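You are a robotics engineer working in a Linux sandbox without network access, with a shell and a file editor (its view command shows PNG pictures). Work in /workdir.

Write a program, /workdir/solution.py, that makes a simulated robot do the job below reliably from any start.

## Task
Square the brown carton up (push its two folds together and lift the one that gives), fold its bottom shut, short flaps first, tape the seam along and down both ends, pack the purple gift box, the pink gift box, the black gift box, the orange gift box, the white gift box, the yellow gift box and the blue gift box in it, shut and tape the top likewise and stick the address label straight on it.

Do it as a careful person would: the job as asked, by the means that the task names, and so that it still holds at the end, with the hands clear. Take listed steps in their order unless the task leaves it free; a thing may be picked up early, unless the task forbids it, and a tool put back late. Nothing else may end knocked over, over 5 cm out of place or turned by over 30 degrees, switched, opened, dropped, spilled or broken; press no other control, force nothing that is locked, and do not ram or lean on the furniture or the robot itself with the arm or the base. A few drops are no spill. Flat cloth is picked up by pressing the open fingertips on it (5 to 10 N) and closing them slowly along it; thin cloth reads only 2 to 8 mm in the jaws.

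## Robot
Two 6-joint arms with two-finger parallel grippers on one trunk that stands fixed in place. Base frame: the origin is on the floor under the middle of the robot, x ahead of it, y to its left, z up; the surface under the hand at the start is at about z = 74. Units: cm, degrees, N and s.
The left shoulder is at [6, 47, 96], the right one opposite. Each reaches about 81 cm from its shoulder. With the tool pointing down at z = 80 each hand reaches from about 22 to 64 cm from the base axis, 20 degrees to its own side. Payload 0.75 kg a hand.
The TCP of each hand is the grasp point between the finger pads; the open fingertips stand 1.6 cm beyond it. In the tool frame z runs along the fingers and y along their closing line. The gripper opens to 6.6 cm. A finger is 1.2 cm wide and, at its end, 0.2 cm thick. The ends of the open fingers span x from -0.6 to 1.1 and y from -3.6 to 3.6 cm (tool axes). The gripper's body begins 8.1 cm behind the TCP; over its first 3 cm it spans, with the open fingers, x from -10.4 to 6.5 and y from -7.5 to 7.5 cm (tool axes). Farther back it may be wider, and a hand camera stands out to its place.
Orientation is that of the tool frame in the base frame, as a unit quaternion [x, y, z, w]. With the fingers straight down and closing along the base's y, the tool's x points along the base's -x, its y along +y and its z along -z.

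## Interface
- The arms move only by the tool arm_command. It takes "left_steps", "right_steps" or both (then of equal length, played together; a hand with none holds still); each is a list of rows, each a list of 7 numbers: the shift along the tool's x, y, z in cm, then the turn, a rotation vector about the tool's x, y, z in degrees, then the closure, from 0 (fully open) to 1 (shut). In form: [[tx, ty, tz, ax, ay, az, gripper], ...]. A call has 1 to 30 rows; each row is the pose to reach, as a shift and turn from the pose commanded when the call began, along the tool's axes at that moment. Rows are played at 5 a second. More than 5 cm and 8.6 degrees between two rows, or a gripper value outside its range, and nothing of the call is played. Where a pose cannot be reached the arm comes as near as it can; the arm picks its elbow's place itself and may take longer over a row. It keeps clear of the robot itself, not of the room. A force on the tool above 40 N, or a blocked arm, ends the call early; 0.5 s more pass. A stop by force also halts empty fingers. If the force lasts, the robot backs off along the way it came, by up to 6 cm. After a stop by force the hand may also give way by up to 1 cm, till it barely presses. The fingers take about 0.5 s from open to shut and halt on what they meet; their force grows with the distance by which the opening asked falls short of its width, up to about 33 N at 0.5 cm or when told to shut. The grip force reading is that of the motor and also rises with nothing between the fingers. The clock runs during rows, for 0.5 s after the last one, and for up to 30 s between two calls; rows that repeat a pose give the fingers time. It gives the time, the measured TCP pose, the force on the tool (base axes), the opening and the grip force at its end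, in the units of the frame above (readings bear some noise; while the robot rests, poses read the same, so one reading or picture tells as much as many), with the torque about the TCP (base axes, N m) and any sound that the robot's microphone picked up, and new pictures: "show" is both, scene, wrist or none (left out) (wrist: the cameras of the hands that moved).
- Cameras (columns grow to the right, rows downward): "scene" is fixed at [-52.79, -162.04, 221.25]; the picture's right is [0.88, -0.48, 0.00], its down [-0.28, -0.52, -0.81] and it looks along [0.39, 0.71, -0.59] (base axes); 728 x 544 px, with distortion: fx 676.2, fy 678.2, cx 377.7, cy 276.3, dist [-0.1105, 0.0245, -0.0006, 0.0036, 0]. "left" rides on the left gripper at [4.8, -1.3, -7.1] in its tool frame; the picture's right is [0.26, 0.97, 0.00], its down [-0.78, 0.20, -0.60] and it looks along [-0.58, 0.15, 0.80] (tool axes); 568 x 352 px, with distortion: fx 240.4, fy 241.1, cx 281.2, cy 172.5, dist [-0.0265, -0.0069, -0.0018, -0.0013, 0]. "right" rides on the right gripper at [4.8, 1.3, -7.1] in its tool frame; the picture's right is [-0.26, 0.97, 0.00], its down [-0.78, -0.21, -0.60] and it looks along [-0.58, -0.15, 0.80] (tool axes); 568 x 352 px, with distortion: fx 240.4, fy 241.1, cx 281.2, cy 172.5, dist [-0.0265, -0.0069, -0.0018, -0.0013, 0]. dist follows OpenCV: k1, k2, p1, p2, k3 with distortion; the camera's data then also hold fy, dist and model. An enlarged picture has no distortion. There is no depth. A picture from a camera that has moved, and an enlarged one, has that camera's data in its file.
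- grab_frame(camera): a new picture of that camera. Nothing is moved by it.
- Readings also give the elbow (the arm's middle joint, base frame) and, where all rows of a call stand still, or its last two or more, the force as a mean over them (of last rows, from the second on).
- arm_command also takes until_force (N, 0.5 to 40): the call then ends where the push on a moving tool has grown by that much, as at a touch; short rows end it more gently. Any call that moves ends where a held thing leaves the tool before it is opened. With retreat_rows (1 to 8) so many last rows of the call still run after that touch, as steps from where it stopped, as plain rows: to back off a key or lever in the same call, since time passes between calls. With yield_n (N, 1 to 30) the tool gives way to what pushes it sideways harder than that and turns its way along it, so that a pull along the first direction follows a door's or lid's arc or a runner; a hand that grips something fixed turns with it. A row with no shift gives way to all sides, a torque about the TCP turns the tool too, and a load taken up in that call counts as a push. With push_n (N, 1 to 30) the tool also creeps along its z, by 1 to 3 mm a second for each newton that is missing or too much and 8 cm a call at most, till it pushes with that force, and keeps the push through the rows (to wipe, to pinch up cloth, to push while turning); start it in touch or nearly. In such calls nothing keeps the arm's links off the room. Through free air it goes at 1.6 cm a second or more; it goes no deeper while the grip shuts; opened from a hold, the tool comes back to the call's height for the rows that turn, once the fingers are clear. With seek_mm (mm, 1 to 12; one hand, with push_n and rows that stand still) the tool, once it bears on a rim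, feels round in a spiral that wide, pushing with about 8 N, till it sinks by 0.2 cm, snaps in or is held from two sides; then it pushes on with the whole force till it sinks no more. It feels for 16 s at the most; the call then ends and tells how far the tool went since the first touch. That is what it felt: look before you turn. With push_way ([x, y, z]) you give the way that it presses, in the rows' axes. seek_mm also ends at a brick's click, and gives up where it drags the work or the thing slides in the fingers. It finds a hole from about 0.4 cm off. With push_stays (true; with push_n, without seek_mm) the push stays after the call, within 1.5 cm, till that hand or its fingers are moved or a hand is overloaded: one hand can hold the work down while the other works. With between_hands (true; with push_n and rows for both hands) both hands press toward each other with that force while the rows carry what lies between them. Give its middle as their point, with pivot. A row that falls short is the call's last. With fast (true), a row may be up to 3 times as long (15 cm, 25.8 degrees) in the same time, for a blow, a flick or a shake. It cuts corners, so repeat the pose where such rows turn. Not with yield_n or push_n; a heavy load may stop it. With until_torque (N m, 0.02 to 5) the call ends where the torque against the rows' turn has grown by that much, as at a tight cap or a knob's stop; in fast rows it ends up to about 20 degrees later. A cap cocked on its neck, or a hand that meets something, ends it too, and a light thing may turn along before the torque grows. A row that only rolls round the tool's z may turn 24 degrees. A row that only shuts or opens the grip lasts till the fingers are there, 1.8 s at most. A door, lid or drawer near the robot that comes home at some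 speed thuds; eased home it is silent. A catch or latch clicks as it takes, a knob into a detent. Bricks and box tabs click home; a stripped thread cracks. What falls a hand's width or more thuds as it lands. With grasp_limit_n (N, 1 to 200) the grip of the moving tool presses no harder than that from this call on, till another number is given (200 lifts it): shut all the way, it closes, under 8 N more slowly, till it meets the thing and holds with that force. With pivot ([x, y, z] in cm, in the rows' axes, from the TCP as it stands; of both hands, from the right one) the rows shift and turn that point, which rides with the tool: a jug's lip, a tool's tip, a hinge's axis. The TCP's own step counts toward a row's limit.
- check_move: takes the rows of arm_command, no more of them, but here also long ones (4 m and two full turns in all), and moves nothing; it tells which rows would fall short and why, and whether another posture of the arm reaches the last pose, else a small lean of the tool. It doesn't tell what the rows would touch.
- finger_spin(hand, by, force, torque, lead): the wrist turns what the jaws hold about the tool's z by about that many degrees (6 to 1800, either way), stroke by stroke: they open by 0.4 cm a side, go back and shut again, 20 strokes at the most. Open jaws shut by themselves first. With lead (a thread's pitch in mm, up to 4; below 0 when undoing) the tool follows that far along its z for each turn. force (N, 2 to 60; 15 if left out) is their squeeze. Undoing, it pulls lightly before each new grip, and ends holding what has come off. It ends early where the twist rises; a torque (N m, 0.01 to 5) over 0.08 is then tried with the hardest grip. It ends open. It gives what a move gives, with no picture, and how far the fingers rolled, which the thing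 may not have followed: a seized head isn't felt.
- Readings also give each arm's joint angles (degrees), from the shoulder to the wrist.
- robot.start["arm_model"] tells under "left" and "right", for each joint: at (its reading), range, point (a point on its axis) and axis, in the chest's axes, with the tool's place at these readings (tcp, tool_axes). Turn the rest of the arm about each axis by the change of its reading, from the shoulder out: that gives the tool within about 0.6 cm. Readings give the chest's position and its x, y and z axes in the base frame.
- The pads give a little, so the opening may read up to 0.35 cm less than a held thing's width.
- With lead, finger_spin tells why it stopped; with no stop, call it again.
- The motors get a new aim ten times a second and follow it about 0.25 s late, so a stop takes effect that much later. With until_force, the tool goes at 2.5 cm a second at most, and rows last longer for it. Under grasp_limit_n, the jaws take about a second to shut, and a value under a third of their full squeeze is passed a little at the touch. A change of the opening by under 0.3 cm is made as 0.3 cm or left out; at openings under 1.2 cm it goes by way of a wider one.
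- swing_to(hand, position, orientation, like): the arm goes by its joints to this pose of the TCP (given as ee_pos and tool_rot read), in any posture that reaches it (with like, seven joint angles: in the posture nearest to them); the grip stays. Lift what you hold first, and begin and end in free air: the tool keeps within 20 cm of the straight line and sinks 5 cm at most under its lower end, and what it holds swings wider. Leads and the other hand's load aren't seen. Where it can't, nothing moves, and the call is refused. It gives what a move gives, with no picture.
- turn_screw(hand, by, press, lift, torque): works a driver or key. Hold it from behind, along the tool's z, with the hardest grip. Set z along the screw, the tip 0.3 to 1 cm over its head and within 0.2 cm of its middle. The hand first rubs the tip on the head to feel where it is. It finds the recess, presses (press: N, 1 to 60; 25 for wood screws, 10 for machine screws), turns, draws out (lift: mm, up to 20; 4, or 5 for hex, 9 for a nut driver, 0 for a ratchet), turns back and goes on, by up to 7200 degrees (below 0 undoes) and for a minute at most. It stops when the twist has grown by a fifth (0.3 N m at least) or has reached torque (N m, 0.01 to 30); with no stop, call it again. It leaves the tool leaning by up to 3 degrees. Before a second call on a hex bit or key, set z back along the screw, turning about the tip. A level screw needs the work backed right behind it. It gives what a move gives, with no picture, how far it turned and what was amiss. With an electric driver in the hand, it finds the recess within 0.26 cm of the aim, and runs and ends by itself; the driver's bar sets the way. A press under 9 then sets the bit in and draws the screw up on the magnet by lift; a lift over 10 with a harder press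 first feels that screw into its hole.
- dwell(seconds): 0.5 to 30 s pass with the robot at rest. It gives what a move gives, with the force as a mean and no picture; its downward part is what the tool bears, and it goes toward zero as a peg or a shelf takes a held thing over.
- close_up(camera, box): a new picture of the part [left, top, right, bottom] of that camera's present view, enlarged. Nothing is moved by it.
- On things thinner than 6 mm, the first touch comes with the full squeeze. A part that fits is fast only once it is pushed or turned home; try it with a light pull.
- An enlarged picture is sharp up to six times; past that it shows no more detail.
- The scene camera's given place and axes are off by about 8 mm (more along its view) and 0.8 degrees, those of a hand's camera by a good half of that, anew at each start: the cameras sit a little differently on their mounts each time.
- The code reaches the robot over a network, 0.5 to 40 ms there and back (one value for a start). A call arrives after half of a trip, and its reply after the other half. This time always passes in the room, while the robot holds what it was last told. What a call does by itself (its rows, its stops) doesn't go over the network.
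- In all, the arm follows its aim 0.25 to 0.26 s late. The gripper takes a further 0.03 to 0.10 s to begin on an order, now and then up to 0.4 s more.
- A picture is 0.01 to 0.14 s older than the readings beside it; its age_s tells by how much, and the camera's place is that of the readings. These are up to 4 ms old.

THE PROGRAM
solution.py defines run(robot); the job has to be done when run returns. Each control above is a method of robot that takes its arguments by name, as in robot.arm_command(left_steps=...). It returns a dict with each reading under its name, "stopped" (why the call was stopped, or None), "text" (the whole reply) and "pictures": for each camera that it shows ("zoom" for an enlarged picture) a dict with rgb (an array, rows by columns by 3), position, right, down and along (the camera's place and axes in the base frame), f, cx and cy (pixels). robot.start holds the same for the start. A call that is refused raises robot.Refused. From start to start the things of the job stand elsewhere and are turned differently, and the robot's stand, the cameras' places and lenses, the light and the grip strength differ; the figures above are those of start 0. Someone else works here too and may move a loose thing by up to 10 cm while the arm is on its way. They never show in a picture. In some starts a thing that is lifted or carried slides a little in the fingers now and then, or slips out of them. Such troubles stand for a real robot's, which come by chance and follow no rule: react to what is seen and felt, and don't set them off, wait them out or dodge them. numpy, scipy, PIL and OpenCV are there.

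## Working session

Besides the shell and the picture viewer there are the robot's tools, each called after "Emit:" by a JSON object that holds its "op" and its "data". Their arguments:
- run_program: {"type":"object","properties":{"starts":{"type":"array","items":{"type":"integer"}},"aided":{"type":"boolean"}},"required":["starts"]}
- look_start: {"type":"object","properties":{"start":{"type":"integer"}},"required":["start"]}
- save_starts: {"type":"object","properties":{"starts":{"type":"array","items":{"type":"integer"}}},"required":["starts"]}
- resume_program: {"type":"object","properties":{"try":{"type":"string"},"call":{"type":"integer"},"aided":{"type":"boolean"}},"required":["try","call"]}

Start 0 reads:
time_s: 0.0
left_ee_pos: [37.3, 18.97, 98.77]
left_tool_rot: [0.0, 1.0, 0.004, -0.004]
left_wrist_force: [1.0, 0.1, 0.5]
left_ft_torque: [-0.05, 0.0, 0.05]
left_grip_width: 6.61
left_grasp_force: 0.0
left_joint angles: [41.9, 13.3, 0.0, 86.5, -0.1, 80.9, 41.8]
left_elbow: [15.38, 38.51, 123.79]
right_ee_pos: [34.09, -9.57, 103.32]
right_tool_rot: [-0.001, 1.0, -0.006, -0.004]
right_wrist_force: [0.4, 0.0, 0.6]
right_ft_torque: [-0.06, 0.0, -0.02]
right_grip_width: 6.61
right_grasp_force: 0.0
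right_joint angles: [53.1, 22.9, 0.0, 63.3, 0.0, 94.6, 53.0]
right_elbow: [16.28, -33.31, 121.29]
chest position: [0.02, 0.01, 96.0]
chest axes: [[1.0, 0.0, 0.0], [0.0, 1.0, 0.0], [0.0, 0.0, 1.0]]
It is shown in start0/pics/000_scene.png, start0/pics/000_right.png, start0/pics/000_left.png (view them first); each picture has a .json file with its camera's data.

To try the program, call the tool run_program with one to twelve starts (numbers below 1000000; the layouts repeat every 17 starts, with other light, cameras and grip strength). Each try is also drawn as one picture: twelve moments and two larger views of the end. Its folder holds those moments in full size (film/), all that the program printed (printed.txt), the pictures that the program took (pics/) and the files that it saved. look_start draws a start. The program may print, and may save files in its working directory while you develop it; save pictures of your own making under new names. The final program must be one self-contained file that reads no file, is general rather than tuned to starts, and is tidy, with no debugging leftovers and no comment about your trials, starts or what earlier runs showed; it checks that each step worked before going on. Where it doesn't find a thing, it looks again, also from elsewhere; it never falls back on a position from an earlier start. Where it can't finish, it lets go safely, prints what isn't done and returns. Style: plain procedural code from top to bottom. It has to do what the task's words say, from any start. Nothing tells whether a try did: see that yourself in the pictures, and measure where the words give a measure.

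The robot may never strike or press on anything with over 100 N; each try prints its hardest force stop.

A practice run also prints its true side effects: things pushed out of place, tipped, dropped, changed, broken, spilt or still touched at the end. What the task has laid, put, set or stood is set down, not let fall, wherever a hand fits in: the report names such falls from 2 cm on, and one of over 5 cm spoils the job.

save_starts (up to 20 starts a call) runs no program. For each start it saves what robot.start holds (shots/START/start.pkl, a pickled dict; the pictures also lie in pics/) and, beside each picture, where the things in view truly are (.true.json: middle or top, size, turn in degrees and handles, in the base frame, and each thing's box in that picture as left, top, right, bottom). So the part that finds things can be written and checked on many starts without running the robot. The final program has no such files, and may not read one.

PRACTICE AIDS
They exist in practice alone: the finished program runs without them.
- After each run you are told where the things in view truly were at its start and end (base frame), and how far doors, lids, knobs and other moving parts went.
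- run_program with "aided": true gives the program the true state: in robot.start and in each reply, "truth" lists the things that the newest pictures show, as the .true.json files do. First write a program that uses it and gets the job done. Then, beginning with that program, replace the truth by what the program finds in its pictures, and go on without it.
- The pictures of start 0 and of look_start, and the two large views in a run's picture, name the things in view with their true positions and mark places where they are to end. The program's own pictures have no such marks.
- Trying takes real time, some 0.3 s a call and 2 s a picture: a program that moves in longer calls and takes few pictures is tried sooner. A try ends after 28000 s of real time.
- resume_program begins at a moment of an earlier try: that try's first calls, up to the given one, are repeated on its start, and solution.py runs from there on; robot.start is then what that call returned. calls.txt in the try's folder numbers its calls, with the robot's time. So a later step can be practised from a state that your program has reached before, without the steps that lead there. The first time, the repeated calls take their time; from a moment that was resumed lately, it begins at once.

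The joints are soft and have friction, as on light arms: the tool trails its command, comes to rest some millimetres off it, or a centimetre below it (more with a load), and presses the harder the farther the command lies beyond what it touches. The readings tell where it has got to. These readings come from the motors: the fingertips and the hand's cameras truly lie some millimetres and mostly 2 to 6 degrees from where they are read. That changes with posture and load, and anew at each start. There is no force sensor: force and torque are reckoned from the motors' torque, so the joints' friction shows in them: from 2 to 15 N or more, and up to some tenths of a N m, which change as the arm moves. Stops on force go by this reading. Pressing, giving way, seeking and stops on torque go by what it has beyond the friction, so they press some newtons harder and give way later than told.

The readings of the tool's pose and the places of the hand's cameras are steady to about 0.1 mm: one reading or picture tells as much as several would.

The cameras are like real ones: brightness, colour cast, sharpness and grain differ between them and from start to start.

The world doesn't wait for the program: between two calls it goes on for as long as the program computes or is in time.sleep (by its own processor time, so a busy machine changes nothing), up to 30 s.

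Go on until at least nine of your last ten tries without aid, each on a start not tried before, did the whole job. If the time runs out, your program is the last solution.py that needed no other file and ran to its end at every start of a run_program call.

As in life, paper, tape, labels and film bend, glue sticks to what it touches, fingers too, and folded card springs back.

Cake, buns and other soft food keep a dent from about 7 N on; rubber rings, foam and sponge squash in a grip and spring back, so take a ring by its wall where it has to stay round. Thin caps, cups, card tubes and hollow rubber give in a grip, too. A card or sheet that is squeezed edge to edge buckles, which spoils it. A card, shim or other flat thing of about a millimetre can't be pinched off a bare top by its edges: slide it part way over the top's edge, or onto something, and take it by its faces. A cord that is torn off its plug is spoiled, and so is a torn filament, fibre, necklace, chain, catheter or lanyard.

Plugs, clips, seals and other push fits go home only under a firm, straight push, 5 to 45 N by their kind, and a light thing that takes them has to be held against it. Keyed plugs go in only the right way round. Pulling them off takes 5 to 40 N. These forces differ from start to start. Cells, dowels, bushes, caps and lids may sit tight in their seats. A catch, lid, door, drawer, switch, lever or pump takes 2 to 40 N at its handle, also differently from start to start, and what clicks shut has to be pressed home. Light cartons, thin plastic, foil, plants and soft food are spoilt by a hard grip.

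```bash
cd /workdir && ls -laR . | head -50 && nproc && free -g && python3 --version
```

```text
.:
total 16
drwxr-xr-x  4 agent agent 4096 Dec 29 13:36 .
drwxr-xr-x 22 root  root  4096 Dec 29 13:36 ..
drwxr-xr-x  2 agent agent 4096 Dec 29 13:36 pics
drwxr-xr-x  3 agent agent 4096 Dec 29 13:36 start0

./pics:
total 8
drwxr-xr-x 2 agent agent 4096 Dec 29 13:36 .
drwxr-xr-x 4 agent agent 4096 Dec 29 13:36 ..

./start0:
total 12
drwxr-xr-x 3 agent agent 4096 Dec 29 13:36 .
drwxr-xr-x 4 agent agent 4096 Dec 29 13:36 ..
drwxr-xr-x 2 agent agent 4096 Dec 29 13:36 pics

./start0/pics:
total 1120
drwxr-xr-x 2 agent agent   4096 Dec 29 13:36 .
drwxr-xr-x 3 agent agent   4096 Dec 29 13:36 ..
-rw-r--r-- 1 agent agent    276 Jan  1  1970 000_left.json
-rw-r--r-- 1 agent agent 305368 Jan  1  1970 000_left.png
-rw-r--r-- 1 agent agent    279 Jan  1  1970 000_right.json
-rw-r--r-- 1 agent agent 295335 Jan  1  1970 000_right.png
-rw-r--r-- 1 agent agent    275 Jan  1  1970 000_scene.json
-rw-r--r-- 1 agent agent 518046 Jan  1  1970 000_scene.png
2
               total        used        free      shared  buff/cache   available
Mem:               3           0           3           0           0           3
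Swap:              0           0           0
Python 3.13.15
```

View /workdir/start0/pics/000_scene.png

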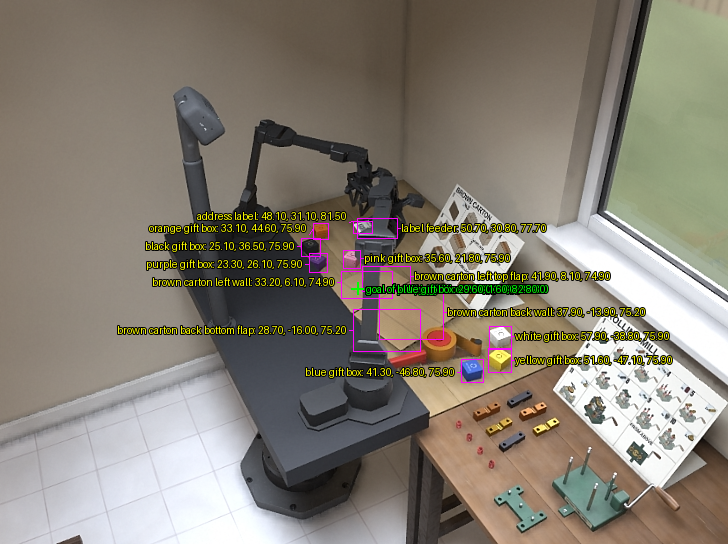

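View /workdir/start0/pics/000_right.png

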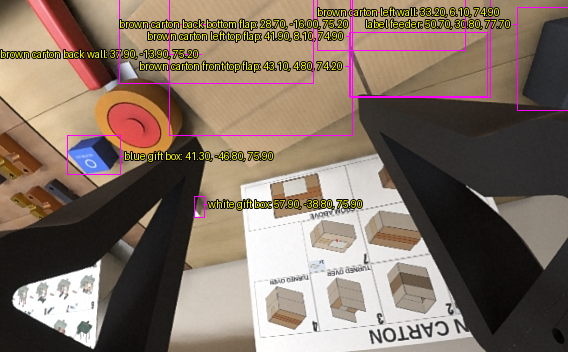

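View /workdir/start0/pics/000_left.png

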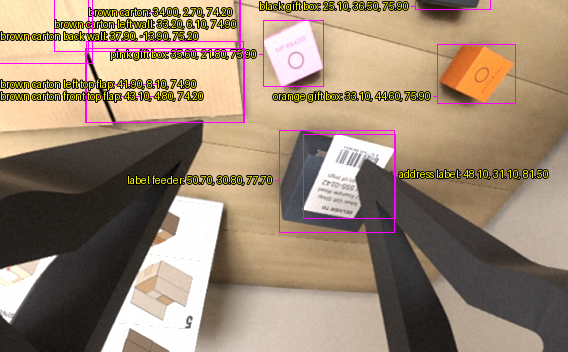

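Emit:
{"op": "save_starts", "data": {"starts": [0,1,2,3,4,5,6,7,8,9,10,11,12,13,14,15,16]}}

```text
shots/0: start.pkl, pics/000_scene.true.json, pics/000_right.true.json, pics/000_left.true.json
shots/1: start.pkl, pics/000_scene.true.json, pics/000_right.true.json, pics/000_left.true.json
shots/2: start.pkl, pics/000_scene.true.json, pics/000_right.true.json, pics/000_left.true.json
shots/3: start.pkl, pics/000_scene.true.json, pics/000_right.true.json, pics/000_left.true.json
shots/4: start.pkl, pics/000_scene.true.json, pics/000_right.true.json, pics/000_left.true.json
shots/5: start.pkl, pics/000_scene.true.json, pics/000_right.true.json, pics/000_left.true.json
shots/6: start.pkl, pics/000_scene.true.json, pics/000_right.true.json, pics/000_left.true.json
shots/7: start.pkl, pics/000_scene.true.json, pics/000_right.true.json, pics/000_left.true.json
shots/8: start.pkl, pics/000_scene.true.json, pics/000_right.true.json, pics/000_left.true.json
shots/9: start.pkl, pics/000_scene.true.json, pics/000_right.true.json, pics/000_left.true.json
shots/10: start.pkl, pics/000_scene.true.json, pics/000_right.true.json, pics/000_left.true.json
shots/11: start.pkl, pics/000_scene.true.json, pics/000_right.true.json, pics/000_left.true.json
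shots/12: start.pkl, pics/000_scene.true.json, pics/000_right.true.json, pics/000_left.true.json
shots/13: start.pkl, pics/000_scene.true.json, pics/000_right.true.json, pics/000_left.true.json
shots/14: start.pkl, pics/000_scene.true.json, pics/000_right.true.json, pics/000_left.true.json
shots/15: start.pkl, pics/000_scene.true.json, pics/000_right.true.json, pics/000_left.true.json
shots/16: start.pkl, pics/000_scene.true.json, pics/000_right.true.json, pics/000_left.true.json
```

```bash
cd /workdir && cat start0/pics/*.json; pip list 2>/dev/null
```

```text
{"position": [32.47, 17.65, 105.89], "right": [-0.2559, 0.9666, 0.0121], "down": [0.7813, 0.1995, 0.5913], "along": [0.5692, 0.1608, -0.8063], "f": 240.4, "cx": 281.2, "cy": 172.5, "fy": 241.1, "dist": [-0.0265, -0.0069, -0.0018, -0.0013, 0], "model": "radial", "age_s": 0.05}{"position": [29.47, -8.26, 110.49], "right": [0.2544, 0.9671, -0.0124], "down": [0.7819, -0.1982, 0.5911], "along": [0.5691, -0.1601, -0.8065], "f": 240.4, "cx": 281.2, "cy": 172.5, "fy": 241.1, "dist": [-0.0265, -0.0069, -0.0018, -0.0013, 0], "model": "radial", "age_s": 0.042}{"position": [-52.79, -162.04, 221.25], "right": [0.8758, -0.4826, 0.0], "down": [-0.2843, -0.516, -0.8081], "along": [0.39, 0.7077, -0.5891], "f": 676.2, "cx": 377.7, "cy": 276.3, "fy": 678.2, "dist": [-0.1105, 0.0245, -0.0006, 0.0036, 0], "model": "radial", "age_s": 0.048}
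```

```bash
cd /workdir && ls shots/0 shots/0/pics; for c in scene right left; do echo $c; cat shots/0/pics/000_$c.true.json; echo; done; python3 -c "
import pickle
s=pickle.load(open('shots/0/start.pkl','rb'))
for k,v in s.items():
    if k=='pictures':
        for c,p in v.items(): print(c,{a:(b if a!='rgb' else b.shape) for a,b in p.items()})
    else: print(k,':',v)
"; python3 -c "
import numpy,scipy,PIL,cv2;print(numpy.__version__,scipy.__version__,PIL.__version__,cv2.__version__)"; python3 -c "import matplotlib"; python3 -c "import mujoco"; which gcc g++
```

```text
shots/0:
pics
start.pkl

shots/0/pics:
000_left.json
000_left.png
000_left.true.json
000_right.json
000_right.png
000_right.true.json
000_scene.json
000_scene.png
000_scene.true.json
scene
{"time_s": 0.0, "things": [{"name": "brown carton", "centre": [34.0, 2.7, 74.2], "size": [24.0, 10.1, 0.4], "yaw": -77.0, "tilt": 0, "foot_top_z": [74.0, 74.3]}, {"name": "purple gift box", "centre": [23.3, 26.1, 75.9], "size": [5.0, 5.0, 3.8], "yaw": -62.0, "tilt": 0, "foot_top_z": [74.0, 77.8], "box": [309, 253, 327, 272]}, {"name": "brown carton inside", "top": [29.6, 1.6, 82.8], "size": [22.8, 15.8], "yaw": -77.0}, {"name": "pink gift box", "centre": [35.6, 21.8, 75.9], "size": [5.0, 5.0, 3.8], "yaw": -55.0, "tilt": 0, "foot_top_z": [74.0, 77.8], "box": [343, 250, 360, 268]}, {"name": "black gift box", "centre": [25.1, 36.5, 75.9], "size": [5.0, 5.0, 3.8], "yaw": -173.0, "tilt": 0, "foot_top_z": [74.0, 77.8], "box": [301, 238, 320, 256]}, {"name": "orange gift box", "centre": [33.1, 44.6, 75.9], "size": [5.0, 5.0, 3.8], "yaw": 172.0, "tilt": 0, "foot_top_z": [74.0, 77.8], "box": [313, 223, 328, 239]}, {"name": "white gift box", "centre": [57.9, -38.8, 75.9], "size": [5.0, 5.0, 3.8], "yaw": 178.0, "tilt": 0, "foot_top_z":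 [74.0, 77.8], "box": [489, 326, 511, 349]}, {"name": "yellow gift box", "centre": [51.6, -47.1, 75.9], "size": [5.0, 5.0, 3.8], "yaw": 105.0, "tilt": 0, "foot_top_z": [74.0, 77.8], "box": [488, 348, 511, 372]}, {"name": "blue gift box", "centre": [41.3, -46.8, 75.9], "size": [5.0, 5.0, 3.8], "yaw": -99.0, "tilt": 0, "foot_top_z": [74.0, 77.8], "box": [461, 359, 483, 382]}, {"name": "address label", "centre": [48.1, 31.1, 81.5], "size": [7.6, 11.4, 0.0], "yaw": -94.0, "tilt": 0, "foot_top_z": [81.4, 81.6], "box": [353, 221, 372, 233]}, {"name": "brown carton left top flap", "centre": [41.9, 8.1, 74.9], "handles": [[45.3, 8.9, 74.9]], "moves": "turns", "axis": [-0.23, 0.97, -0.03], "pivot": [37.7, 7.1, 74.9], "now": 0.0, "shut_open": [90.0, 0.0], "box": [362, 266, 410, 291]}, {"name": "label feeder", "centre": [50.7, 30.8, 77.7], "size": [12.0, 11.8, 7.5], "yaw": -94.0, "tilt": 0, "foot_top_z": [74.0, 81.5], "box": [357, 218, 397, 238]}, {"name": "brown carton left wall", "centre": [33.2, 6.1, 74.9], "moves": "turns", "axis": [-0.97, -0.23, 0.0], "pivot": [35.1, -2.2, 75.0], "now": 2.0, "shut_open": [90.0, 0.0], "box": [341, 271, 392, 298]}, {"name": "brown carton back wall", "centre": [37.9, -13.9, 75.2], "moves": "turns", "axis": [-0.97, -0.23, 0.0], "pivot": [40.6, -25.6, 75.0], "now": 178.0, "shut_open": [90.0, 0.0], "box": [379, 290, 443, 339]}, {"name": "brown carton front top flap", "centre": [43.1, 4.8, 74.2], "handles": [[46.5, 5.6, 74.2]], "moves": "turns", "axis": [0.23, -0.97, 0.0], "pivot": [38.9, 3.8, 74.2], "now": 0.0, "shut_open": [90.0, 0.0]}, {"name": "brown carton back bottom flap", "centre": [28.7, -16.0, 75.2], "handles": [[26.2, -20.6, 75.2]], "moves": "turns", "axis": [0.23, -0.97, 0.0], "pivot": [32.9, -15.0, 75.2], "now": 0.0, "shut_open": [90.0,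 0.0], "box": [353, 309, 420, 351]}]}
right
{"time_s": 0.0, "things": [{"name": "brown carton", "centre": [34.0, 2.7, 74.2], "size": [24.0, 10.1, 0.4], "yaw": -77.0, "tilt": 0, "foot_top_z": [74.0, 74.3]}, {"name": "purple gift box", "centre": [23.3, 26.1, 75.9], "size": [5.0, 5.0, 3.8], "yaw": -62.0, "tilt": 0, "foot_top_z": [74.0, 77.8]}, {"name": "brown carton inside", "top": [29.6, 1.6, 82.8], "size": [22.8, 15.8], "yaw": -77.0}, {"name": "pink gift box", "centre": [35.6, 21.8, 75.9], "size": [5.0, 5.0, 3.8], "yaw": -55.0, "tilt": 0, "foot_top_z": [74.0, 77.8]}, {"name": "black gift box", "centre": [25.1, 36.5, 75.9], "size": [5.0, 5.0, 3.8], "yaw": -173.0, "tilt": 0, "foot_top_z": [74.0, 77.8]}, {"name": "orange gift box", "centre": [33.1, 44.6, 75.9], "size": [5.0, 5.0, 3.8], "yaw": 172.0, "tilt": 0, "foot_top_z": [74.0, 77.8]}, {"name": "white gift box", "centre": [57.9, -38.8, 75.9], "size": [5.0, 5.0, 3.8], "yaw": 178.0, "tilt": 0, "foot_top_z": [74.0, 77.8], "box": [194, 196, 204, 217]}, {"name": "yellow gift box", "centre": [51.6, -47.1, 75.9], "size": [5.0, 5.0, 3.8], "yaw": 105.0, "tilt": 0, "foot_top_z": [74.0, 77.8]}, {"name": "blue gift box", "centre": [41.3, -46.8, 75.9], "size": [5.0, 5.0, 3.8], "yaw": -99.0, "tilt": 0, "foot_top_z": [74.0, 77.8], "box": [67, 135, 120, 174]}, {"name": "address label", "centre": [48.1, 31.1, 81.5], "size": [7.6, 11.4, 0.0], "yaw": -94.0, "tilt": 0, "foot_top_z": [81.4, 81.6]}, {"name": "brown carton left top flap", "centre": [41.9, 8.1, 74.9], "handles": [[45.3, 8.9, 74.9]], "moves": "turns", "axis": [-0.23, 0.97, -0.03], "pivot": [37.7, 7.1, 74.9], "now": 0.0, "shut_open": [90.0, 0.0], "box": [350, -30, 490, 97]}, {"name": "label feeder", "centre": [50.7, 30.8, 77.7], "size": [12.0, 11.8, 7.5], "yaw": -94.0, "tilt": 0,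 "foot_top_z": [74.0, 81.5], "box": [517, 7, 586, 110]}, {"name": "brown carton left wall", "centre": [33.2, 6.1, 74.9], "moves": "turns", "axis": [-0.97, -0.23, 0.0], "pivot": [35.1, -2.2, 75.0], "now": 2.0, "shut_open": [90.0, 0.0], "box": [317, -30, 465, 50]}, {"name": "brown carton back wall", "centre": [37.9, -13.9, 75.2], "moves": "turns", "axis": [-0.97, -0.23, 0.0], "pivot": [40.6, -25.6, 75.0], "now": 178.0, "shut_open": [90.0, 0.0], "box": [169, -30, 352, 135]}, {"name": "brown carton front top flap", "centre": [43.1, 4.8, 74.2], "handles": [[46.5, 5.6, 74.2]], "moves": "turns", "axis": [0.23, -0.97, 0.0], "pivot": [38.9, 3.8, 74.2], "now": 0.0, "shut_open": [90.0, 0.0], "box": [349, 32, 487, 96]}, {"name": "brown carton back bottom flap", "centre": [28.7, -16.0, 75.2], "handles": [[26.2, -20.6, 75.2]], "moves": "turns", "axis": [0.23, -0.97, 0.0], "pivot": [32.9, -15.0, 75.2], "now": 0.0, "shut_open": [90.0, 0.0], "box": [119, -30, 313, 83]}]}
left
{"time_s": 0.0, "things": [{"name": "brown carton", "centre": [34.0, 2.7, 74.2], "size": [24.0, 10.1, 0.4], "yaw": -77.0, "tilt": 0, "foot_top_z": [74.0, 74.3], "box": [88, -25, 240, 51]}, {"name": "purple gift box", "centre": [23.3, 26.1, 75.9], "size": [5.0, 5.0, 3.8], "yaw": -62.0, "tilt": 0, "foot_top_z": [74.0, 77.8]}, {"name": "brown carton inside", "top": [29.6, 1.6, 82.8], "size": [22.8, 15.8], "yaw": -77.0}, {"name": "pink gift box", "centre": [35.6, 21.8, 75.9], "size": [5.0, 5.0, 3.8], "yaw": -55.0, "tilt": 0, "foot_top_z": [74.0, 77.8], "box": [263, 20, 323, 86]}, {"name": "black gift box", "centre": [25.1, 36.5, 75.9], "size": [5.0, 5.0, 3.8], "yaw": -173.0, "tilt": 0, "foot_top_z": [74.0, 77.8], "box": [415, -28, 490, 9]}, {"name": "orange gift box", "centre": [33.1, 44.6, 75.9], "size": [5.0, 5.0, 3.8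], "yaw": 172.0, "tilt": 0, "foot_top_z": [74.0, 77.8], "box": [437, 44, 515, 103]}, {"name": "white gift box", "centre": [57.9, -38.8, 75.9], "size": [5.0, 5.0, 3.8], "yaw": 178.0, "tilt": 0, "foot_top_z": [74.0, 77.8]}, {"name": "yellow gift box", "centre": [51.6, -47.1, 75.9], "size": [5.0, 5.0, 3.8], "yaw": 105.0, "tilt": 0, "foot_top_z": [74.0, 77.8]}, {"name": "blue gift box", "centre": [41.3, -46.8, 75.9], "size": [5.0, 5.0, 3.8], "yaw": -99.0, "tilt": 0, "foot_top_z": [74.0, 77.8]}, {"name": "address label", "centre": [48.1, 31.1, 81.5], "size": [7.6, 11.4, 0.0], "yaw": -94.0, "tilt": 0, "foot_top_z": [81.4, 81.6], "box": [303, 134, 395, 218]}, {"name": "brown carton left top flap", "centre": [41.9, 8.1, 74.9], "handles": [[45.3, 8.9, 74.9]], "moves": "turns", "axis": [-0.23, 0.97, -0.03], "pivot": [37.7, 7.1, 74.9], "now": 0.0, "shut_open": [90.0, 0.0], "box": [86, 41, 243, 122]}, {"name": "label feeder", "centre": [50.7, 30.8, 77.7], "size": [12.0, 11.8, 7.5], "yaw": -94.0, "tilt": 0, "foot_top_z": [74.0, 81.5], "box": [279, 130, 394, 232]}, {"name": "brown carton left wall", "centre": [33.2, 6.1, 74.9], "moves": "turns", "axis": [-0.97, -0.23, 0.0], "pivot": [35.1, -2.2, 75.0], "now": 2.0, "shut_open": [90.0, 0.0], "box": [54, -30, 239, 51]}, {"name": "brown carton back wall", "centre": [37.9, -13.9, 75.2], "moves": "turns", "axis": [-0.97, -0.23, 0.0], "pivot": [40.6, -25.6, 75.0], "now": 178.0, "shut_open": [90.0, 0.0], "box": [-25, -25, 92, 63]}, {"name": "brown carton front top flap", "centre": [43.1, 4.8, 74.2], "handles": [[46.5, 5.6, 74.2]], "moves": "turns", "axis": [0.23, -0.97, 0.0], "pivot": [38.9, 3.8, 74.2], "now": 0.0, "shut_open": [90.0, 0.0], "box": [85, 48, 244, 122]}, {"name": "brown carton back bottom flap", "centre": [28.7, -16.0, 75.2], "handles":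 [[26.2, -20.6, 75.2]], "moves": "turns", "axis": [0.23, -0.97, 0.0], "pivot": [32.9, -15.0, 75.2], "now": 0.0, "shut_open": [90.0, 0.0]}]}
stopped : None
text : time_s: 0.0
left_ee_pos: [37.3, 18.97, 98.77]
left_tool_rot: [0.0, 1.0, 0.004, -0.004]
left_wrist_force: [1.0, 0.1, 0.5]
left_ft_torque: [-0.05, 0.0, 0.05]
left_grip_width: 6.61
left_grasp_force: 0.0
left_joint angles: [41.9, 13.3, 0.0, 86.5, -0.1, 80.9, 41.8]
left_elbow: [15.38, 38.51, 123.79]
right_ee_pos: [34.09, -9.57, 103.32]
right_tool_rot: [-0.001, 1.0, -0.006, -0.004]
right_wrist_force: [0.4, 0.0, 0.6]
right_ft_torque: [-0.06, 0.0, -0.02]
right_grip_width: 6.61
right_grasp_force: 0.0
right_joint angles: [53.1, 22.9, 0.0, 63.3, 0.0, 94.6, 53.0]
right_elbow: [16.28, -33.31, 121.29]
chest position: [0.02, 0.01, 96.0]
chest axes: [[1.0, 0.0, 0.0], [0.0, 1.0, 0.0], [0.0, 0.0, 1.0]]
time_s : 0.0
left_ee_pos : [37.3, 18.97, 98.77]
left_tool_rot : [0.0, 1.0, 0.004, -0.004]
left_wrist_force : [1.0, 0.1, 0.5]
left_ft_torque : [-0.05, 0.0, 0.05]
left_grip_width : 6.61
left_grasp_force : 0.0
left_joint angles : [41.9, 13.3, 0.0, 86.5, -0.1, 80.9, 41.8]
left_elbow : [15.38, 38.51, 123.79]
right_ee_pos : [34.09, -9.57, 103.32]
right_tool_rot : [-0.001, 1.0, -0.006, -0.004]
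right_wrist_force : [0.4, 0.0, 0.6]
right_ft_torque : [-0.06, 0.0, -0.02]
right_grip_width : 6.61
right_grasp_force : 0.0
right_joint angles : [53.1, 22.9, 0.0, 63.3, 0.0, 94.6, 53.0]
right_elbow : [16.28, -33.31, 121.29]
chest position : [0.02, 0.01, 96.0]
chest axes : [[1.0, 0.0, 0.0], [0.0, 1.0, 0.0], [0.0, 0.0, 1.0]]
scene {'position': array([ -52.79, -162.04,  221.25]), 'right': array([ 0.8758, -0.4826,  0.    ]), 'down': array([-0.2843, -0.516 , -0.8081]), 'along': array([ 0.39  ,  0.7077, -0.5891]), 'f': 676.2, 'cx': 377.7, 'cy': 276.3, 'fy': 678.2, 'dist': array([-0.1105,  0.0245, -0.0006,  0.0036,  0.    ]), 'model': 'radial', 'age_s': 0.048, 'rgb': (544, 728, 3)}
right {'position': array([ 29.47,  -8.26, 110.49]), 'right': array([ 0.2544,  0.9671, -0.0124]), 'down': array([ 0.7819, -0.1982,  0.5911]), 'along': array([ 0.5691, -0.1601, -0.8065]), 'f': 240.4, 'cx': 281.2, 'cy': 172.5, 'fy': 241.1, 'dist': array([-0.0265, -0.0069, -0.0018, -0.0013,  0.    ]), 'model': 'radial', 'age_s': 0.042, 'rgb': (352, 568, 3)}
left {'position': array([ 32.47,  17.65, 105.89]), 'right': array([-0.2559,  0.9666,  0.0121]), 'down': array([0.7813, 0.1995, 0.5913]), 'along': array([ 0.5692,  0.1608, -0.8063]), 'f': 240.4, 'cx': 281.2, 'cy': 172.5, 'fy': 241.1, 'dist': array([-0.0265, -0.0069, -0.0018, -0.0013,  0.    ]), 'model': 'radial', 'age_s': 0.05, 'rgb': (352, 568, 3)}
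arm_model : {'left': {'at': [41.87, 13.28, 0.0, 86.49, -0.05, 80.93, 41.8], 'range': [[-175.0, 175.0], [-104.0, 70.0], [0.0, 0.0], [2.0, 178.0], [-175.0, 175.0], [-105.0, 126.0], [-175.0, 175.0]], 'point': [[6.0, 47.0, -4.8], [6.0, 47.0, 0.0], [6.0, 47.0, 0.0], [15.45, 38.53, 27.83], [30.13, 25.38, 24.43], [37.47, 18.8, 22.74], [37.38, 18.89, 12.26]], 'axis': [[0.0, 0.0, -1.0], [0.6674, 0.7447, 0.0], [0.0, 0.0, 0.0], [0.6674, 0.7447, 0.0], [-0.7339, 0.6577, 0.1698], [0.6675, 0.7446, 0.0009], [0.0085, -0.0089, 0.9999]], 'slides': [False, False, False, False, False, False, False], 'tcp': [37.3, 18.98, 2.76], 'tool_axes': [[-1.0, 0.0005, 0.0077], [0.0006, 1.0, 0.0089], [-0.0077, 0.0089, -0.9999]]}, 'right': {'at': [53.11, 22.88, 0.0, 63.35, 0.01, 94.6, 53.0], 'range': [[-175.0, 175.0], [-104.0, 70.0], [0.0, 0.0], [2.0, 178.0], [-175.0, 175.0], [-105.0, 126.0], [-175.0, 175.0]], 'point': [[6.0, -47.0, -4.81], [6.0, -47.0, 0.0], [6.0, -47.0, 0.0], [16.3, -33.28, 25.32], [28.28, -17.32, 26.64], [34.27, -9.34, 27.3], [34.17, -9.46, 16.82]], 'axis': [[0.0, 0.0, 1.0], [-0.7997, 0.6003, 0.0], [0.0, 0.0, 0.0], [-0.7997, 0.6003, 0.0], [0.599, 0.798, 0.0658], [-0.7998, 0.6003, 0.0003], [-0.0089, -0.0114, -0.9999]], 'slides': [False, False, False, False, False, False, False], 'tcp': [34.1, -9.57, 7.32], 'tool_axes': [[-1.0, -0.001, 0.0081], [-0.0011, 0.9999, -0.0114], [-0.0081, -0.0114, -0.9999]]}}
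2.3.5 1.16.1 12.3.0 4.12.0Traceback (most recent call last):
  File "<string>", line 1, in <module>
    import matplotlib
ModuleNotFoundError: No module named 'matplotlib'
which: no gcc in (/usr/local/sbin:/usr/local/bin:/usr/sbin:/usr/bin:/sbin:/bin)
which: no g++ in (/usr/local/sbin:/usr/local/bin:/usr/sbin:/usr/bin:/sbin:/bin)
```

```bash
cd /workdir && mkdir -p w && cat > w/truths.py <<'E'
import json,pickle
for s in range(17):
    t=json.load(open(f'shots/{s}/pics/000_scene.true.json'))['things']
    st=pickle.load(open(f'shots/{s}/start.pkl','rb'))
    print('---',s,st['left_ee_pos'],st['right_ee_pos'],st['chest position'],st['pictures']['scene']['position'],st['arm_model']['left']['point'][1])
    for x in t:
        if 'flap' in x['name']: continue
        print('  ',x['name'],x.get('centre',x.get('top')),x.get('size'),x.get('yaw'),x.get('pivot',''),x.get('now',''))
E
python3 w/truths.py
```

```text
--- 0 [37.3, 18.97, 98.77] [34.09, -9.57, 103.32] [0.02, 0.01, 96.0] [ -52.79 -162.04  221.25] [6.0, 47.0, 0.0]
   brown carton [34.0, 2.7, 74.2] [24.0, 10.1, 0.4] -77.0  
   purple gift box [23.3, 26.1, 75.9] [5.0, 5.0, 3.8] -62.0  
   brown carton inside [29.6, 1.6, 82.8] [22.8, 15.8] -77.0  
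   pink gift box [35.6, 21.8, 75.9] [5.0, 5.0, 3.8] -55.0  
   black gift box [25.1, 36.5, 75.9] [5.0, 5.0, 3.8] -173.0  
   orange gift box [33.1, 44.6, 75.9] [5.0, 5.0, 3.8] 172.0  
   white gift box [57.9, -38.8, 75.9] [5.0, 5.0, 3.8] 178.0  
   yellow gift box [51.6, -47.1, 75.9] [5.0, 5.0, 3.8] 105.0  
   blue gift box [41.3, -46.8, 75.9] [5.0, 5.0, 3.8] -99.0  
   address label [48.1, 31.1, 81.5] [7.6, 11.4, 0.0] -94.0  
   label feeder [50.7, 30.8, 77.7] [12.0, 11.8, 7.5] -94.0  
   brown carton left wall [33.2, 6.1, 74.9] None None [35.1, -2.2, 75.0] 2.0
   brown carton back wall [37.9, -13.9, 75.2] None None [40.6, -25.6, 75.0] 178.0
--- 1 [26.81, 11.24, 106.62] [37.42, -18.65, 98.28] [0.0, -0.0, 96.0] [  7.69 -66.3  168.31] [6.0, 47.0, 0.0]
   purple gift box [39.5, 37.2, 75.9] [5.0, 5.0, 3.8] 177.0  
   pink gift box [30.2, 45.6, 75.9] [5.0, 5.0, 3.8] 7.0  
   black gift box [40.0, 18.0, 75.9] [5.0, 5.0, 3.8] -179.0  
   orange gift box [39.1, 26.9, 75.9] [5.0, 5.0, 3.8] -58.0  
   white gift box [36.0, -53.7, 75.9] [5.0, 5.0, 3.8] 112.0  
   yellow gift box [46.6, -52.8, 75.9] [5.0, 5.0, 3.8] 26.0  
   blue gift box [65.2, -34.3, 75.9] [5.0, 5.0, 3.8] 8.0  
   address label [58.0, 26.2, 81.5] [7.6, 11.4, 0.0] -123.0  
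   brown carton back wall [41.1, -17.0, 75.2] None None [41.5, -29.0, 75.0] 178.0
   brown carton right wall [41.2, -20.5, 74.5] None None [41.0, -12.0, 74.3] 2.0
   red tape gun [41.3, -39.7, 76.9] [30.7, 12.5, 5.8] 7.0  
--- 2 [41.61, 35.96, 105.61] [28.68, -4.36, 105.61] [-0.0, 0.01, 95.99] [ -18.55 -101.3   225.51] [6.0, 47.0, 0.0]
   brown carton [35.0, 10.5, 74.2] [24.0, 10.1, 0.4] -87.0  
   purple gift box [31.8, 29.1, 75.9] [5.0, 5.0, 3.8] -179.0  
   brown carton inside [30.6, 10.3, 82.8] [22.8, 15.8] -87.0  
   pink gift box [31.4, 37.3, 75.9] [5.0, 5.0, 3.8] -99.0  
   black gift box [55.4, 19.6, 75.9] [5.0, 5.0, 3.8] -118.0  
   orange gift box [27.0, 49.0, 75.9] [5.0, 5.0, 3.8] -161.0  
   white gift box [31.1, -44.7, 75.9] [5.0, 5.0, 3.8] 70.0  
   yellow gift box [57.7, -18.4, 75.9] [5.0, 5.0, 3.8] -91.0  
   blue gift box [53.0, -41.2, 75.9] [5.0, 5.0, 3.8] -175.0  
   address label [44.8, 34.6, 81.5] [7.6, 11.4, 0.0] -102.0  
   label feeder [47.4, 34.0, 77.7] [12.0, 11.8, 7.5] -102.0  
   brown carton back wall [35.8, -6.5, 75.2] None None [36.4, -18.4, 75.0] 178.0
   brown carton right wall [36.0, -10.0, 74.5] None None [35.6, -1.5, 74.3] 2.0
--- 3 [44.22, 25.99, 98.04] [33.46, -11.55, 102.13] [-0.01, 0.0, 95.99] [ 19.66 -85.46 147.81] [6.0, 47.0, 0.0]
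   brown carton [44.7, 7.5, 74.2] [24.0, 10.1, 0.4] -90.0  
   purple gift box [29.1, 28.2, 75.9] [5.0, 5.0, 3.8] 43.0  
   brown carton inside [40.2, 7.5, 82.8] [22.8, 15.8] -90.0  
   pink gift box [43.8, 35.4, 75.9] [5.0, 5.0, 3.8] 57.0  
   black gift box [47.3, 26.9, 75.9] [5.0, 5.0, 3.8] 132.0  
   orange gift box [38.2, 45.4, 75.9] [5.0, 5.0, 3.8] -161.0  
   white gift box [40.8, -47.3, 75.9] [5.0, 5.0, 3.8] -148.0  
   yellow gift box [50.3, -52.8, 75.9] [5.0, 5.0, 3.8] 74.0  
   blue gift box [66.9, -32.2, 75.9] [5.0, 5.0, 3.8] 7.0  
   address label [56.2, 31.0, 81.5] [7.6, 11.4, 0.0] -90.0  
   label feeder [58.8, 31.0, 77.7] [12.0, 11.8, 7.5] -90.0  
   brown carton left wall [44.7, 11.0, 74.9] None None [44.7, 2.5, 75.0] 2.0
   brown carton back wall [44.7, -9.5, 75.2] None None [44.7, -21.5, 75.0] 178.0
--- 4 [34.34, 8.84, 102.79] [37.45, -18.56, 100.13] [-0.01, -0.01, 96.0] [ 17.11  39.52 172.61] [6.0, 47.0, 0.0]
   brown carton [49.7, 2.5, 74.2] [24.0, 10.1, 0.4] -90.0  
   purple gift box [34.4, 19.1, 75.9] [5.0, 5.0, 3.8] -100.0  
   brown carton inside [45.2, 2.5, 82.8] [22.8, 15.8] -90.0  
   pink gift box [53.7, 35.1, 75.9] [5.0, 5.0, 3.8] -176.0  
   black gift box [50.8, 21.8, 75.9] [5.0, 5.0, 3.8] -122.0  
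   orange gift box [42.2, 23.1, 75.9] [5.0, 5.0, 3.8] -117.0  
   white gift box [42.0, -54.1, 75.9] [5.0, 5.0, 3.8] 75.0  
   yellow gift box [56.1, -57.3, 75.9] [5.0, 5.0, 3.8] -148.0  
   blue gift box [68.8, -55.2, 75.9] [5.0, 5.0, 3.8] 67.0  
   address label [61.2, 26.0, 81.5] [7.6, 11.4, 0.0] -90.0  
   brown carton back wall [49.7, -14.5, 75.2] None None [49.7, -26.5, 75.0] 178.0
   brown carton left wall [49.7, 6.0, 74.9] None None [49.7, -2.5, 75.0] 2.0
--- 5 [33.93, 10.03, 97.79] [31.61, -15.94, 105.66] [-0.01, 0.01, 96.0] [-45.73 -88.05 230.51] [6.0, 47.0, 0.0]
   purple gift box [26.6, 20.2, 75.9] [5.0, 5.0, 3.8] -87.0  
   brown carton inside [35.2, 2.5, 82.8] [22.8, 15.8] -90.0  
   pink gift box [24.4, 28.7, 75.9] [5.0, 5.0, 3.8] 148.0  
   black gift box [58.2, 0.0, 75.9] [5.0, 5.0, 3.8] -158.0  
   orange gift box [38.0, 39.8, 75.9] [5.0, 5.0, 3.8] -177.0  
   white gift box [43.0, -51.0, 75.9] [5.0, 5.0, 3.8] -14.0  
   yellow gift box [32.4, -56.6, 75.9] [5.0, 5.0, 3.8] 162.0  
   blue gift box [55.4, -55.3, 75.9] [5.0, 5.0, 3.8] 118.0  
   address label [51.2, 26.0, 81.5] [7.6, 11.4, 0.0] -90.0  
   brown carton left wall [39.7, 6.0, 74.9] None None [39.7, -2.5, 75.0] 2.0
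   brown carton back wall [39.7, -14.5, 75.2] None None [39.7, -26.5, 75.0] 178.0
--- 6 [32.97, 12.83, 99.84] [41.46, -23.4, 101.05] [0.0, 0.01, 95.99] [-16.63 -79.76 141.87] [6.0, 47.0, 0.0]
   purple gift box [32.7, 23.0, 75.9] [5.0, 5.0, 3.8] -93.0  
   pink gift box [33.0, 36.4, 75.9] [5.0, 5.0, 3.8] -125.0  
   black gift box [45.3, 20.3, 75.9] [5.0, 5.0, 3.8] -109.0  
   orange gift box [41.0, 36.2, 75.9] [5.0, 5.0, 3.8] 102.0  
   white gift box [66.3, -52.6, 75.9] [5.0, 5.0, 3.8] 94.0  
   yellow gift box [50.9, -59.0, 75.9] [5.0, 5.0, 3.8] -167.0  
   blue gift box [47.9, -50.2, 75.9] [5.0, 5.0, 3.8] 120.0  
   address label [56.2, 26.0, 81.5] [7.6, 11.4, 0.0] -90.0  
   brown carton right wall [44.7, -18.0, 74.5] None None [44.7, -9.5, 74.3] 2.0
   brown carton back wall [44.7, -14.5, 75.2] None None [44.7, -26.5, 75.0] 178.0
   red tape gun [45.6, -37.6, 76.9] [30.7, 12.5, 5.8] 2.0  
   brown carton left wall [44.7, 6.0, 74.9] None None [44.7, -2.5, 75.0] 2.0
--- 7 [33.15, 12.46, 100.54] [41.66, -19.95, 97.99] [0.01, 0.01, 96.01] [-30.11 -78.86 187.35] [6.0, 47.0, 0.0]
   purple gift box [26.1, 29.6, 75.9] [5.0, 5.0, 3.8] -142.0  
   brown carton inside [30.6, 5.5, 82.8] [22.8, 15.8] -91.0  
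   pink gift box [28.9, 42.7, 75.9] [5.0, 5.0, 3.8] 164.0  
   black gift box [42.0, 24.6, 75.9] [5.0, 5.0, 3.8] 43.0  
   orange gift box [38.4, 36.3, 75.9] [5.0, 5.0, 3.8] 101.0  
   white gift box [46.4, -51.6, 75.9] [5.0, 5.0, 3.8] 138.0  
   yellow gift box [57.4, -51.5, 75.9] [5.0, 5.0, 3.8] 12.0  
   blue gift box [37.9, -51.8, 75.9] [5.0, 5.0, 3.8] 98.0  
   address label [57.4, 27.1, 81.5] [7.6, 11.4, 0.0] -67.0  
   red tape gun [45.7, -32.9, 76.9] [30.7, 12.5, 5.8] 30.0  
   brown carton back wall [34.8, -11.5, 75.2] None None [34.5, -23.5, 75.0] 178.0
   brown carton left wall [35.2, 9.0, 74.9] None None [35.0, 0.5, 75.0] 2.0
--- 8 [36.64, 20.07, 100.88] [33.81, -10.52, 100.97] [0.01, 0.02, 95.99] [  6.83 -61.41 172.25] [6.0, 47.0, 0.0]
   brown carton [39.2, 2.4, 74.2] [24.0, 10.1, 0.4] -80.0  
   purple gift box [31.1, 24.6, 75.9] [5.0, 5.0, 3.8] 59.0  
   brown carton inside [34.8, 1.6, 82.8] [22.8, 15.8] -80.0  
   pink gift box [30.6, 40.3, 75.9] [5.0, 5.0, 3.8] 74.0  
   black gift box [39.9, 22.8, 75.9] [5.0, 5.0, 3.8] 163.0  
   orange gift box [41.1, 42.6, 75.9] [5.0, 5.0, 3.8] 170.0  
   white gift box [44.6, -48.5, 75.9] [5.0, 5.0, 3.8] -71.0  
   yellow gift box [40.5, -56.2, 75.9] [5.0, 5.0, 3.8] 9.0  
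   blue gift box [73.1, -49.1, 75.9] [5.0, 5.0, 3.8] -163.0  
   address label [65.3, 25.1, 81.5] [7.6, 11.4, 0.0] -71.0  
   brown carton back wall [42.1, -14.4, 75.2] None None [44.1, -26.2, 75.0] 178.0
   brown carton left wall [38.7, 5.8, 74.9] None None [40.1, -2.5, 75.0] 2.0
--- 9 [33.52, 11.47, 105.12] [32.1, -14.93, 101.61] [0.0, 0.01, 96.01] [ 14.04 -15.44 190.45] [6.0, 47.0, 0.0]
   purple gift box [29.1, 25.8, 75.9] [5.0, 5.0, 3.8] -6.0  
   brown carton inside [27.5, 1.9, 82.8] [22.8, 15.8] -70.0  
   pink gift box [25.9, 41.0, 75.9] [5.0, 5.0, 3.8] -132.0  
   black gift box [37.9, 23.2, 75.9] [5.0, 5.0, 3.8] -122.0  
   orange gift box [35.4, 36.3, 75.9] [5.0, 5.0, 3.8] 116.0  
   white gift box [36.6, -48.9, 75.9] [5.0, 5.0, 3.8] -130.0  
   yellow gift box [48.9, -55.7, 75.9] [5.0, 5.0, 3.8] 14.0  
   blue gift box [27.3, -50.7, 75.9] [5.0, 5.0, 3.8] 168.0  
   address label [49.3, 25.2, 81.5] [7.6, 11.4, 0.0] -53.0  
   brown carton back wall [37.5, -12.6, 75.2] None None [41.6, -23.8, 75.0] 178.0
   brown carton left wall [30.5, 6.7, 74.9] None None [33.4, -1.3, 75.0] 2.0
--- 10 [31.87, 15.48, 106.63] [41.66, -22.85, 99.28] [-0.02, -0.02, 95.99] [  6.57 -91.2  140.84] [6.0, 47.0, 0.0]
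   brown carton [37.5, 1.4, 74.2] [24.0, 10.1, 0.4] -74.0  
   purple gift box [40.8, 28.7, 75.9] [5.0, 5.0, 3.8] 134.0  
   brown carton inside [33.2, 0.2, 82.8] [22.8, 15.8] -74.0  
   pink gift box [32.0, 34.3, 75.9] [5.0, 5.0, 3.8] -99.0  
   black gift box [33.2, 18.8, 75.9] [5.0, 5.0, 3.8] -52.0  
   orange gift box [61.1, 5.8, 75.9] [5.0, 5.0, 3.8] 130.0  
   white gift box [69.2, -52.4, 75.9] [5.0, 5.0, 3.8] -145.0  
   yellow gift box [52.1, -52.7, 75.9] [5.0, 5.0, 3.8] -158.0  
   blue gift box [73.2, -38.5, 75.9] [5.0, 5.0, 3.8] 94.0  
   address label [59.4, 27.7, 81.5] [7.6, 11.4, 0.0] -77.0  
   red tape gun [43.3, -33.9, 76.9] [30.7, 12.5, 5.8] -6.0  
   brown carton right wall [43.2, -18.3, 74.5] None None [40.8, -10.1, 74.3] 2.0
   brown carton back wall [42.2, -14.9, 75.2] None None [45.6, -26.4, 75.0] 178.0
--- 11 [38.09, 26.65, 105.31] [28.06, -7.36, 107.56] [-0.0, 0.0, 95.98] [ 23.22 -74.08 156.42] [6.0, 47.0, 0.0]
   purple gift box [38.9, 48.1, 75.9] [5.0, 5.0, 3.8] -180.0  
   brown carton inside [30.8, 10.0, 82.8] [22.8, 15.8] -68.0  
   pink gift box [26.5, 36.0, 75.9] [5.0, 5.0, 3.8] -167.0  
   black gift box [54.3, 16.5, 75.9] [5.0, 5.0, 3.8] 94.0  
   orange gift box [37.5, 36.9, 75.9] [5.0, 5.0, 3.8] -27.0  
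   white gift box [36.2, -45.2, 75.9] [5.0, 5.0, 3.8] -84.0  
   yellow gift box [72.6, -36.1, 75.9] [5.0, 5.0, 3.8] 73.0  
   blue gift box [65.0, -26.1, 75.9] [5.0, 5.0, 3.8] -179.0  
   address label [50.6, 34.7, 81.5] [7.6, 11.4, 0.0] -83.0  
   brown carton left wall [33.7, 14.9, 74.9] None None [36.8, 7.0, 75.0] 2.0
   label feeder [53.2, 35.0, 77.7] [12.0, 11.8, 7.5] -83.0  
   brown carton back wall [41.2, -4.2, 75.2] None None [45.6, -15.4, 75.0] 178.0
--- 12 [31.08, 17.03, 106.29] [34.14, -9.37, 101.9] [0.01, -0.01, 96.0] [ -92.34 -148.01  216.32] [6.0, 47.0, 0.0]
   purple gift box [25.7, 24.2, 75.9] [5.0, 5.0, 3.8] -144.0  
   brown carton inside [30.2, 7.5, 82.8] [22.8, 15.8] -90.0  
   pink gift box [43.5, 41.7, 75.9] [5.0, 5.0, 3.8] -77.0  
   black gift box [54.0, 21.2, 75.9] [5.0, 5.0, 3.8] 89.0  
   orange gift box [27.3, 44.6, 75.9] [5.0, 5.0, 3.8] -160.0  
   white gift box [28.1, -44.1, 75.9] [5.0, 5.0, 3.8] -8.0  
   yellow gift box [57.5, -46.8, 75.9] [5.0, 5.0, 3.8] -39.0  
   blue gift box [34.7, -53.6, 75.9] [5.0, 5.0, 3.8] -169.0  
   address label [46.2, 31.0, 81.5] [7.6, 11.4, 0.0] -90.0  
   brown carton back wall [34.7, -9.5, 75.2] None None [34.7, -21.5, 75.0] 178.0
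   brown carton left wall [34.7, 11.0, 74.9] None None [34.7, 2.5, 75.0] 2.0
   red tape gun [35.6, -32.6, 76.9] [30.7, 12.5, 5.8] 2.0  
--- 13 [40.08, 33.21, 98.61] [34.78, -6.41, 99.0] [0.0, -0.0, 96.02] [ 21.64  -1.58 191.93] [6.0, 47.0, 0.0]
   brown carton [35.3, 12.4, 74.2] [24.0, 10.1, 0.4] -95.0  
   purple gift box [32.6, 39.8, 75.9] [5.0, 5.0, 3.8] -39.0  
   brown carton inside [30.8, 12.8, 82.8] [22.8, 15.8] -95.0  
   pink gift box [49.6, 48.6, 75.9] [5.0, 5.0, 3.8] 112.0  
   black gift box [41.4, 31.1, 75.9] [5.0, 5.0, 3.8] -146.0  
   orange gift box [26.4, 31.0, 75.9] [5.0, 5.0, 3.8] -63.0  
   white gift box [37.0, -37.5, 75.9] [5.0, 5.0, 3.8] 162.0  
   yellow gift box [53.9, -1.4, 75.9] [5.0, 5.0, 3.8] -42.0  
   blue gift box [61.2, -40.1, 75.9] [5.0, 5.0, 3.8] -97.0  
   address label [54.3, 33.0, 81.5] [7.6, 11.4, 0.0] -81.0  
   brown carton back wall [33.9, -4.5, 75.2] None None [32.9, -16.5, 75.0] 178.0
   label feeder [56.8, 33.4, 77.7] [12.0, 11.8, 7.5] -81.0  
   brown carton left wall [35.6, 15.9, 74.9] None None [34.9, 7.5, 75.0] 2.0
   red tape gun [39.9, -24.3, 76.9] [30.7, 12.5, 5.8] -6.0  
--- 14 [37.14, 19.21, 97.57] [32.59, -13.81, 101.47] [-0.01, 0.01, 96.0] [ -13.97 -104.92  219.34] [6.0, 47.0, 0.0]
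   brown carton [45.9, 2.7, 74.2] [24.0, 10.1, 0.4] -89.0  
   purple gift box [57.8, 40.5, 75.9] [5.0, 5.0, 3.8] -136.0  
   brown carton inside [41.4, 2.6, 82.8] [22.8, 15.8] -89.0  
   pink gift box [43.4, 30.6, 75.9] [5.0, 5.0, 3.8] -79.0  
   black gift box [35.3, 38.9, 75.9] [5.0, 5.0, 3.8] 1.0  
   orange gift box [43.5, 44.0, 75.9] [5.0, 5.0, 3.8] 94.0  
   white gift box [33.1, -46.1, 75.9] [5.0, 5.0, 3.8] 173.0  
   yellow gift box [46.2, -47.7, 75.9] [5.0, 5.0, 3.8] 86.0  
   blue gift box [57.9, -45.5, 75.9] [5.0, 5.0, 3.8] 121.0  
   address label [62.5, 25.3, 81.5] [7.6, 11.4, 0.0] -79.0  
   brown carton left wall [45.9, 6.2, 74.9] None None [46.0, -2.3, 75.0] 2.0
   brown carton back wall [46.2, -14.3, 75.2] None None [46.3, -26.3, 75.0] 178.0
--- 15 [31.64, 16.04, 103.72] [28.42, -5.89, 106.42] [-0.01, -0.0, 96.0] [  10.28 -111.15  164.96] [6.0, 47.0, 0.0]
   purple gift box [44.2, 43.7, 75.9] [5.0, 5.0, 3.8] 147.0  
   brown carton inside [36.7, 9.8, 82.8] [22.8, 15.8] -62.0  
   pink gift box [31.4, 39.9, 75.9] [5.0, 5.0, 3.8] -76.0  
   black gift box [35.4, 30.9, 75.9] [5.0, 5.0, 3.8] 38.0  
   orange gift box [43.5, 31.7, 75.9] [5.0, 5.0, 3.8] -176.0  
   white gift box [56.0, -49.5, 75.9] [5.0, 5.0, 3.8] 161.0  
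   yellow gift box [36.6, -50.0, 75.9] [5.0, 5.0, 3.8] 69.0  
   blue gift box [75.6, -32.7, 75.9] [5.0, 5.0, 3.8] -15.0  
   address label [61.0, 25.5, 81.5] [7.6, 11.4, 0.0] -52.0  
   brown carton left wall [39.0, 14.9, 74.9] None None [43.0, 7.4, 75.0] 2.0
--- 16 [37.42, 31.27, 98.69] [28.47, -5.37, 104.16] [0.0, 0.01, 96.0] [-27.83 -51.79 199.86] [6.0, 47.0, 0.0]
   brown carton [41.7, 14.0, 74.2] [24.0, 10.1, 0.4] -99.0  
   purple gift box [33.8, 35.4, 75.9] [5.0, 5.0, 3.8] 133.0  
   brown carton inside [37.3, 14.7, 82.8] [22.8, 15.8] -99.0  
   pink gift box [23.8, 7.2, 75.9] [5.0, 5.0, 3.8] -96.0  
   black gift box [44.5, 51.4, 75.9] [5.0, 5.0, 3.8] -22.0  
   orange gift box [29.4, 48.3, 75.9] [5.0, 5.0, 3.8] -25.0  
   white gift box [72.1, -32.1, 75.9] [5.0, 5.0, 3.8] 28.0  
   yellow gift box [51.0, -40.5, 75.9] [5.0, 5.0, 3.8] 69.0  
   blue gift box [61.6, -37.9, 75.9] [5.0, 5.0, 3.8] 155.0  
   address label [62.4, 30.8, 81.5] [7.6, 11.4, 0.0] -97.0  
   brown carton left wall [42.3, 17.5, 74.9] None None [40.9, 9.1, 75.0] 2.0
   brown carton back wall [39.0, -2.8, 75.2] None None [37.0, -14.6, 75.0] 178.0
```

```bash
cd /workdir && python3 -c "
from PIL import Image
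ims=[Image.open(f'shots/{s}/pics/000_scene.png') for s in range(17)]
print([i.size for i in ims])
for k in range(3):
    M=Image.new('RGB',(728*3,544*2))
    for j,i in enumerate(ims[k*6:k*6+6]): M.paste(i,((j%3)*728,(j//3)*544))
    M.save(f'w/m{k}.png')
"
```

```text
[(728, 544), (728, 544), (728, 544), (728, 544), (728, 544), (728, 544), (728, 544), (728, 544), (728, 544), (728, 544), (728, 544), (728, 544), (728, 544), (728, 544), (728, 544), (728, 544), (728, 544)]
```

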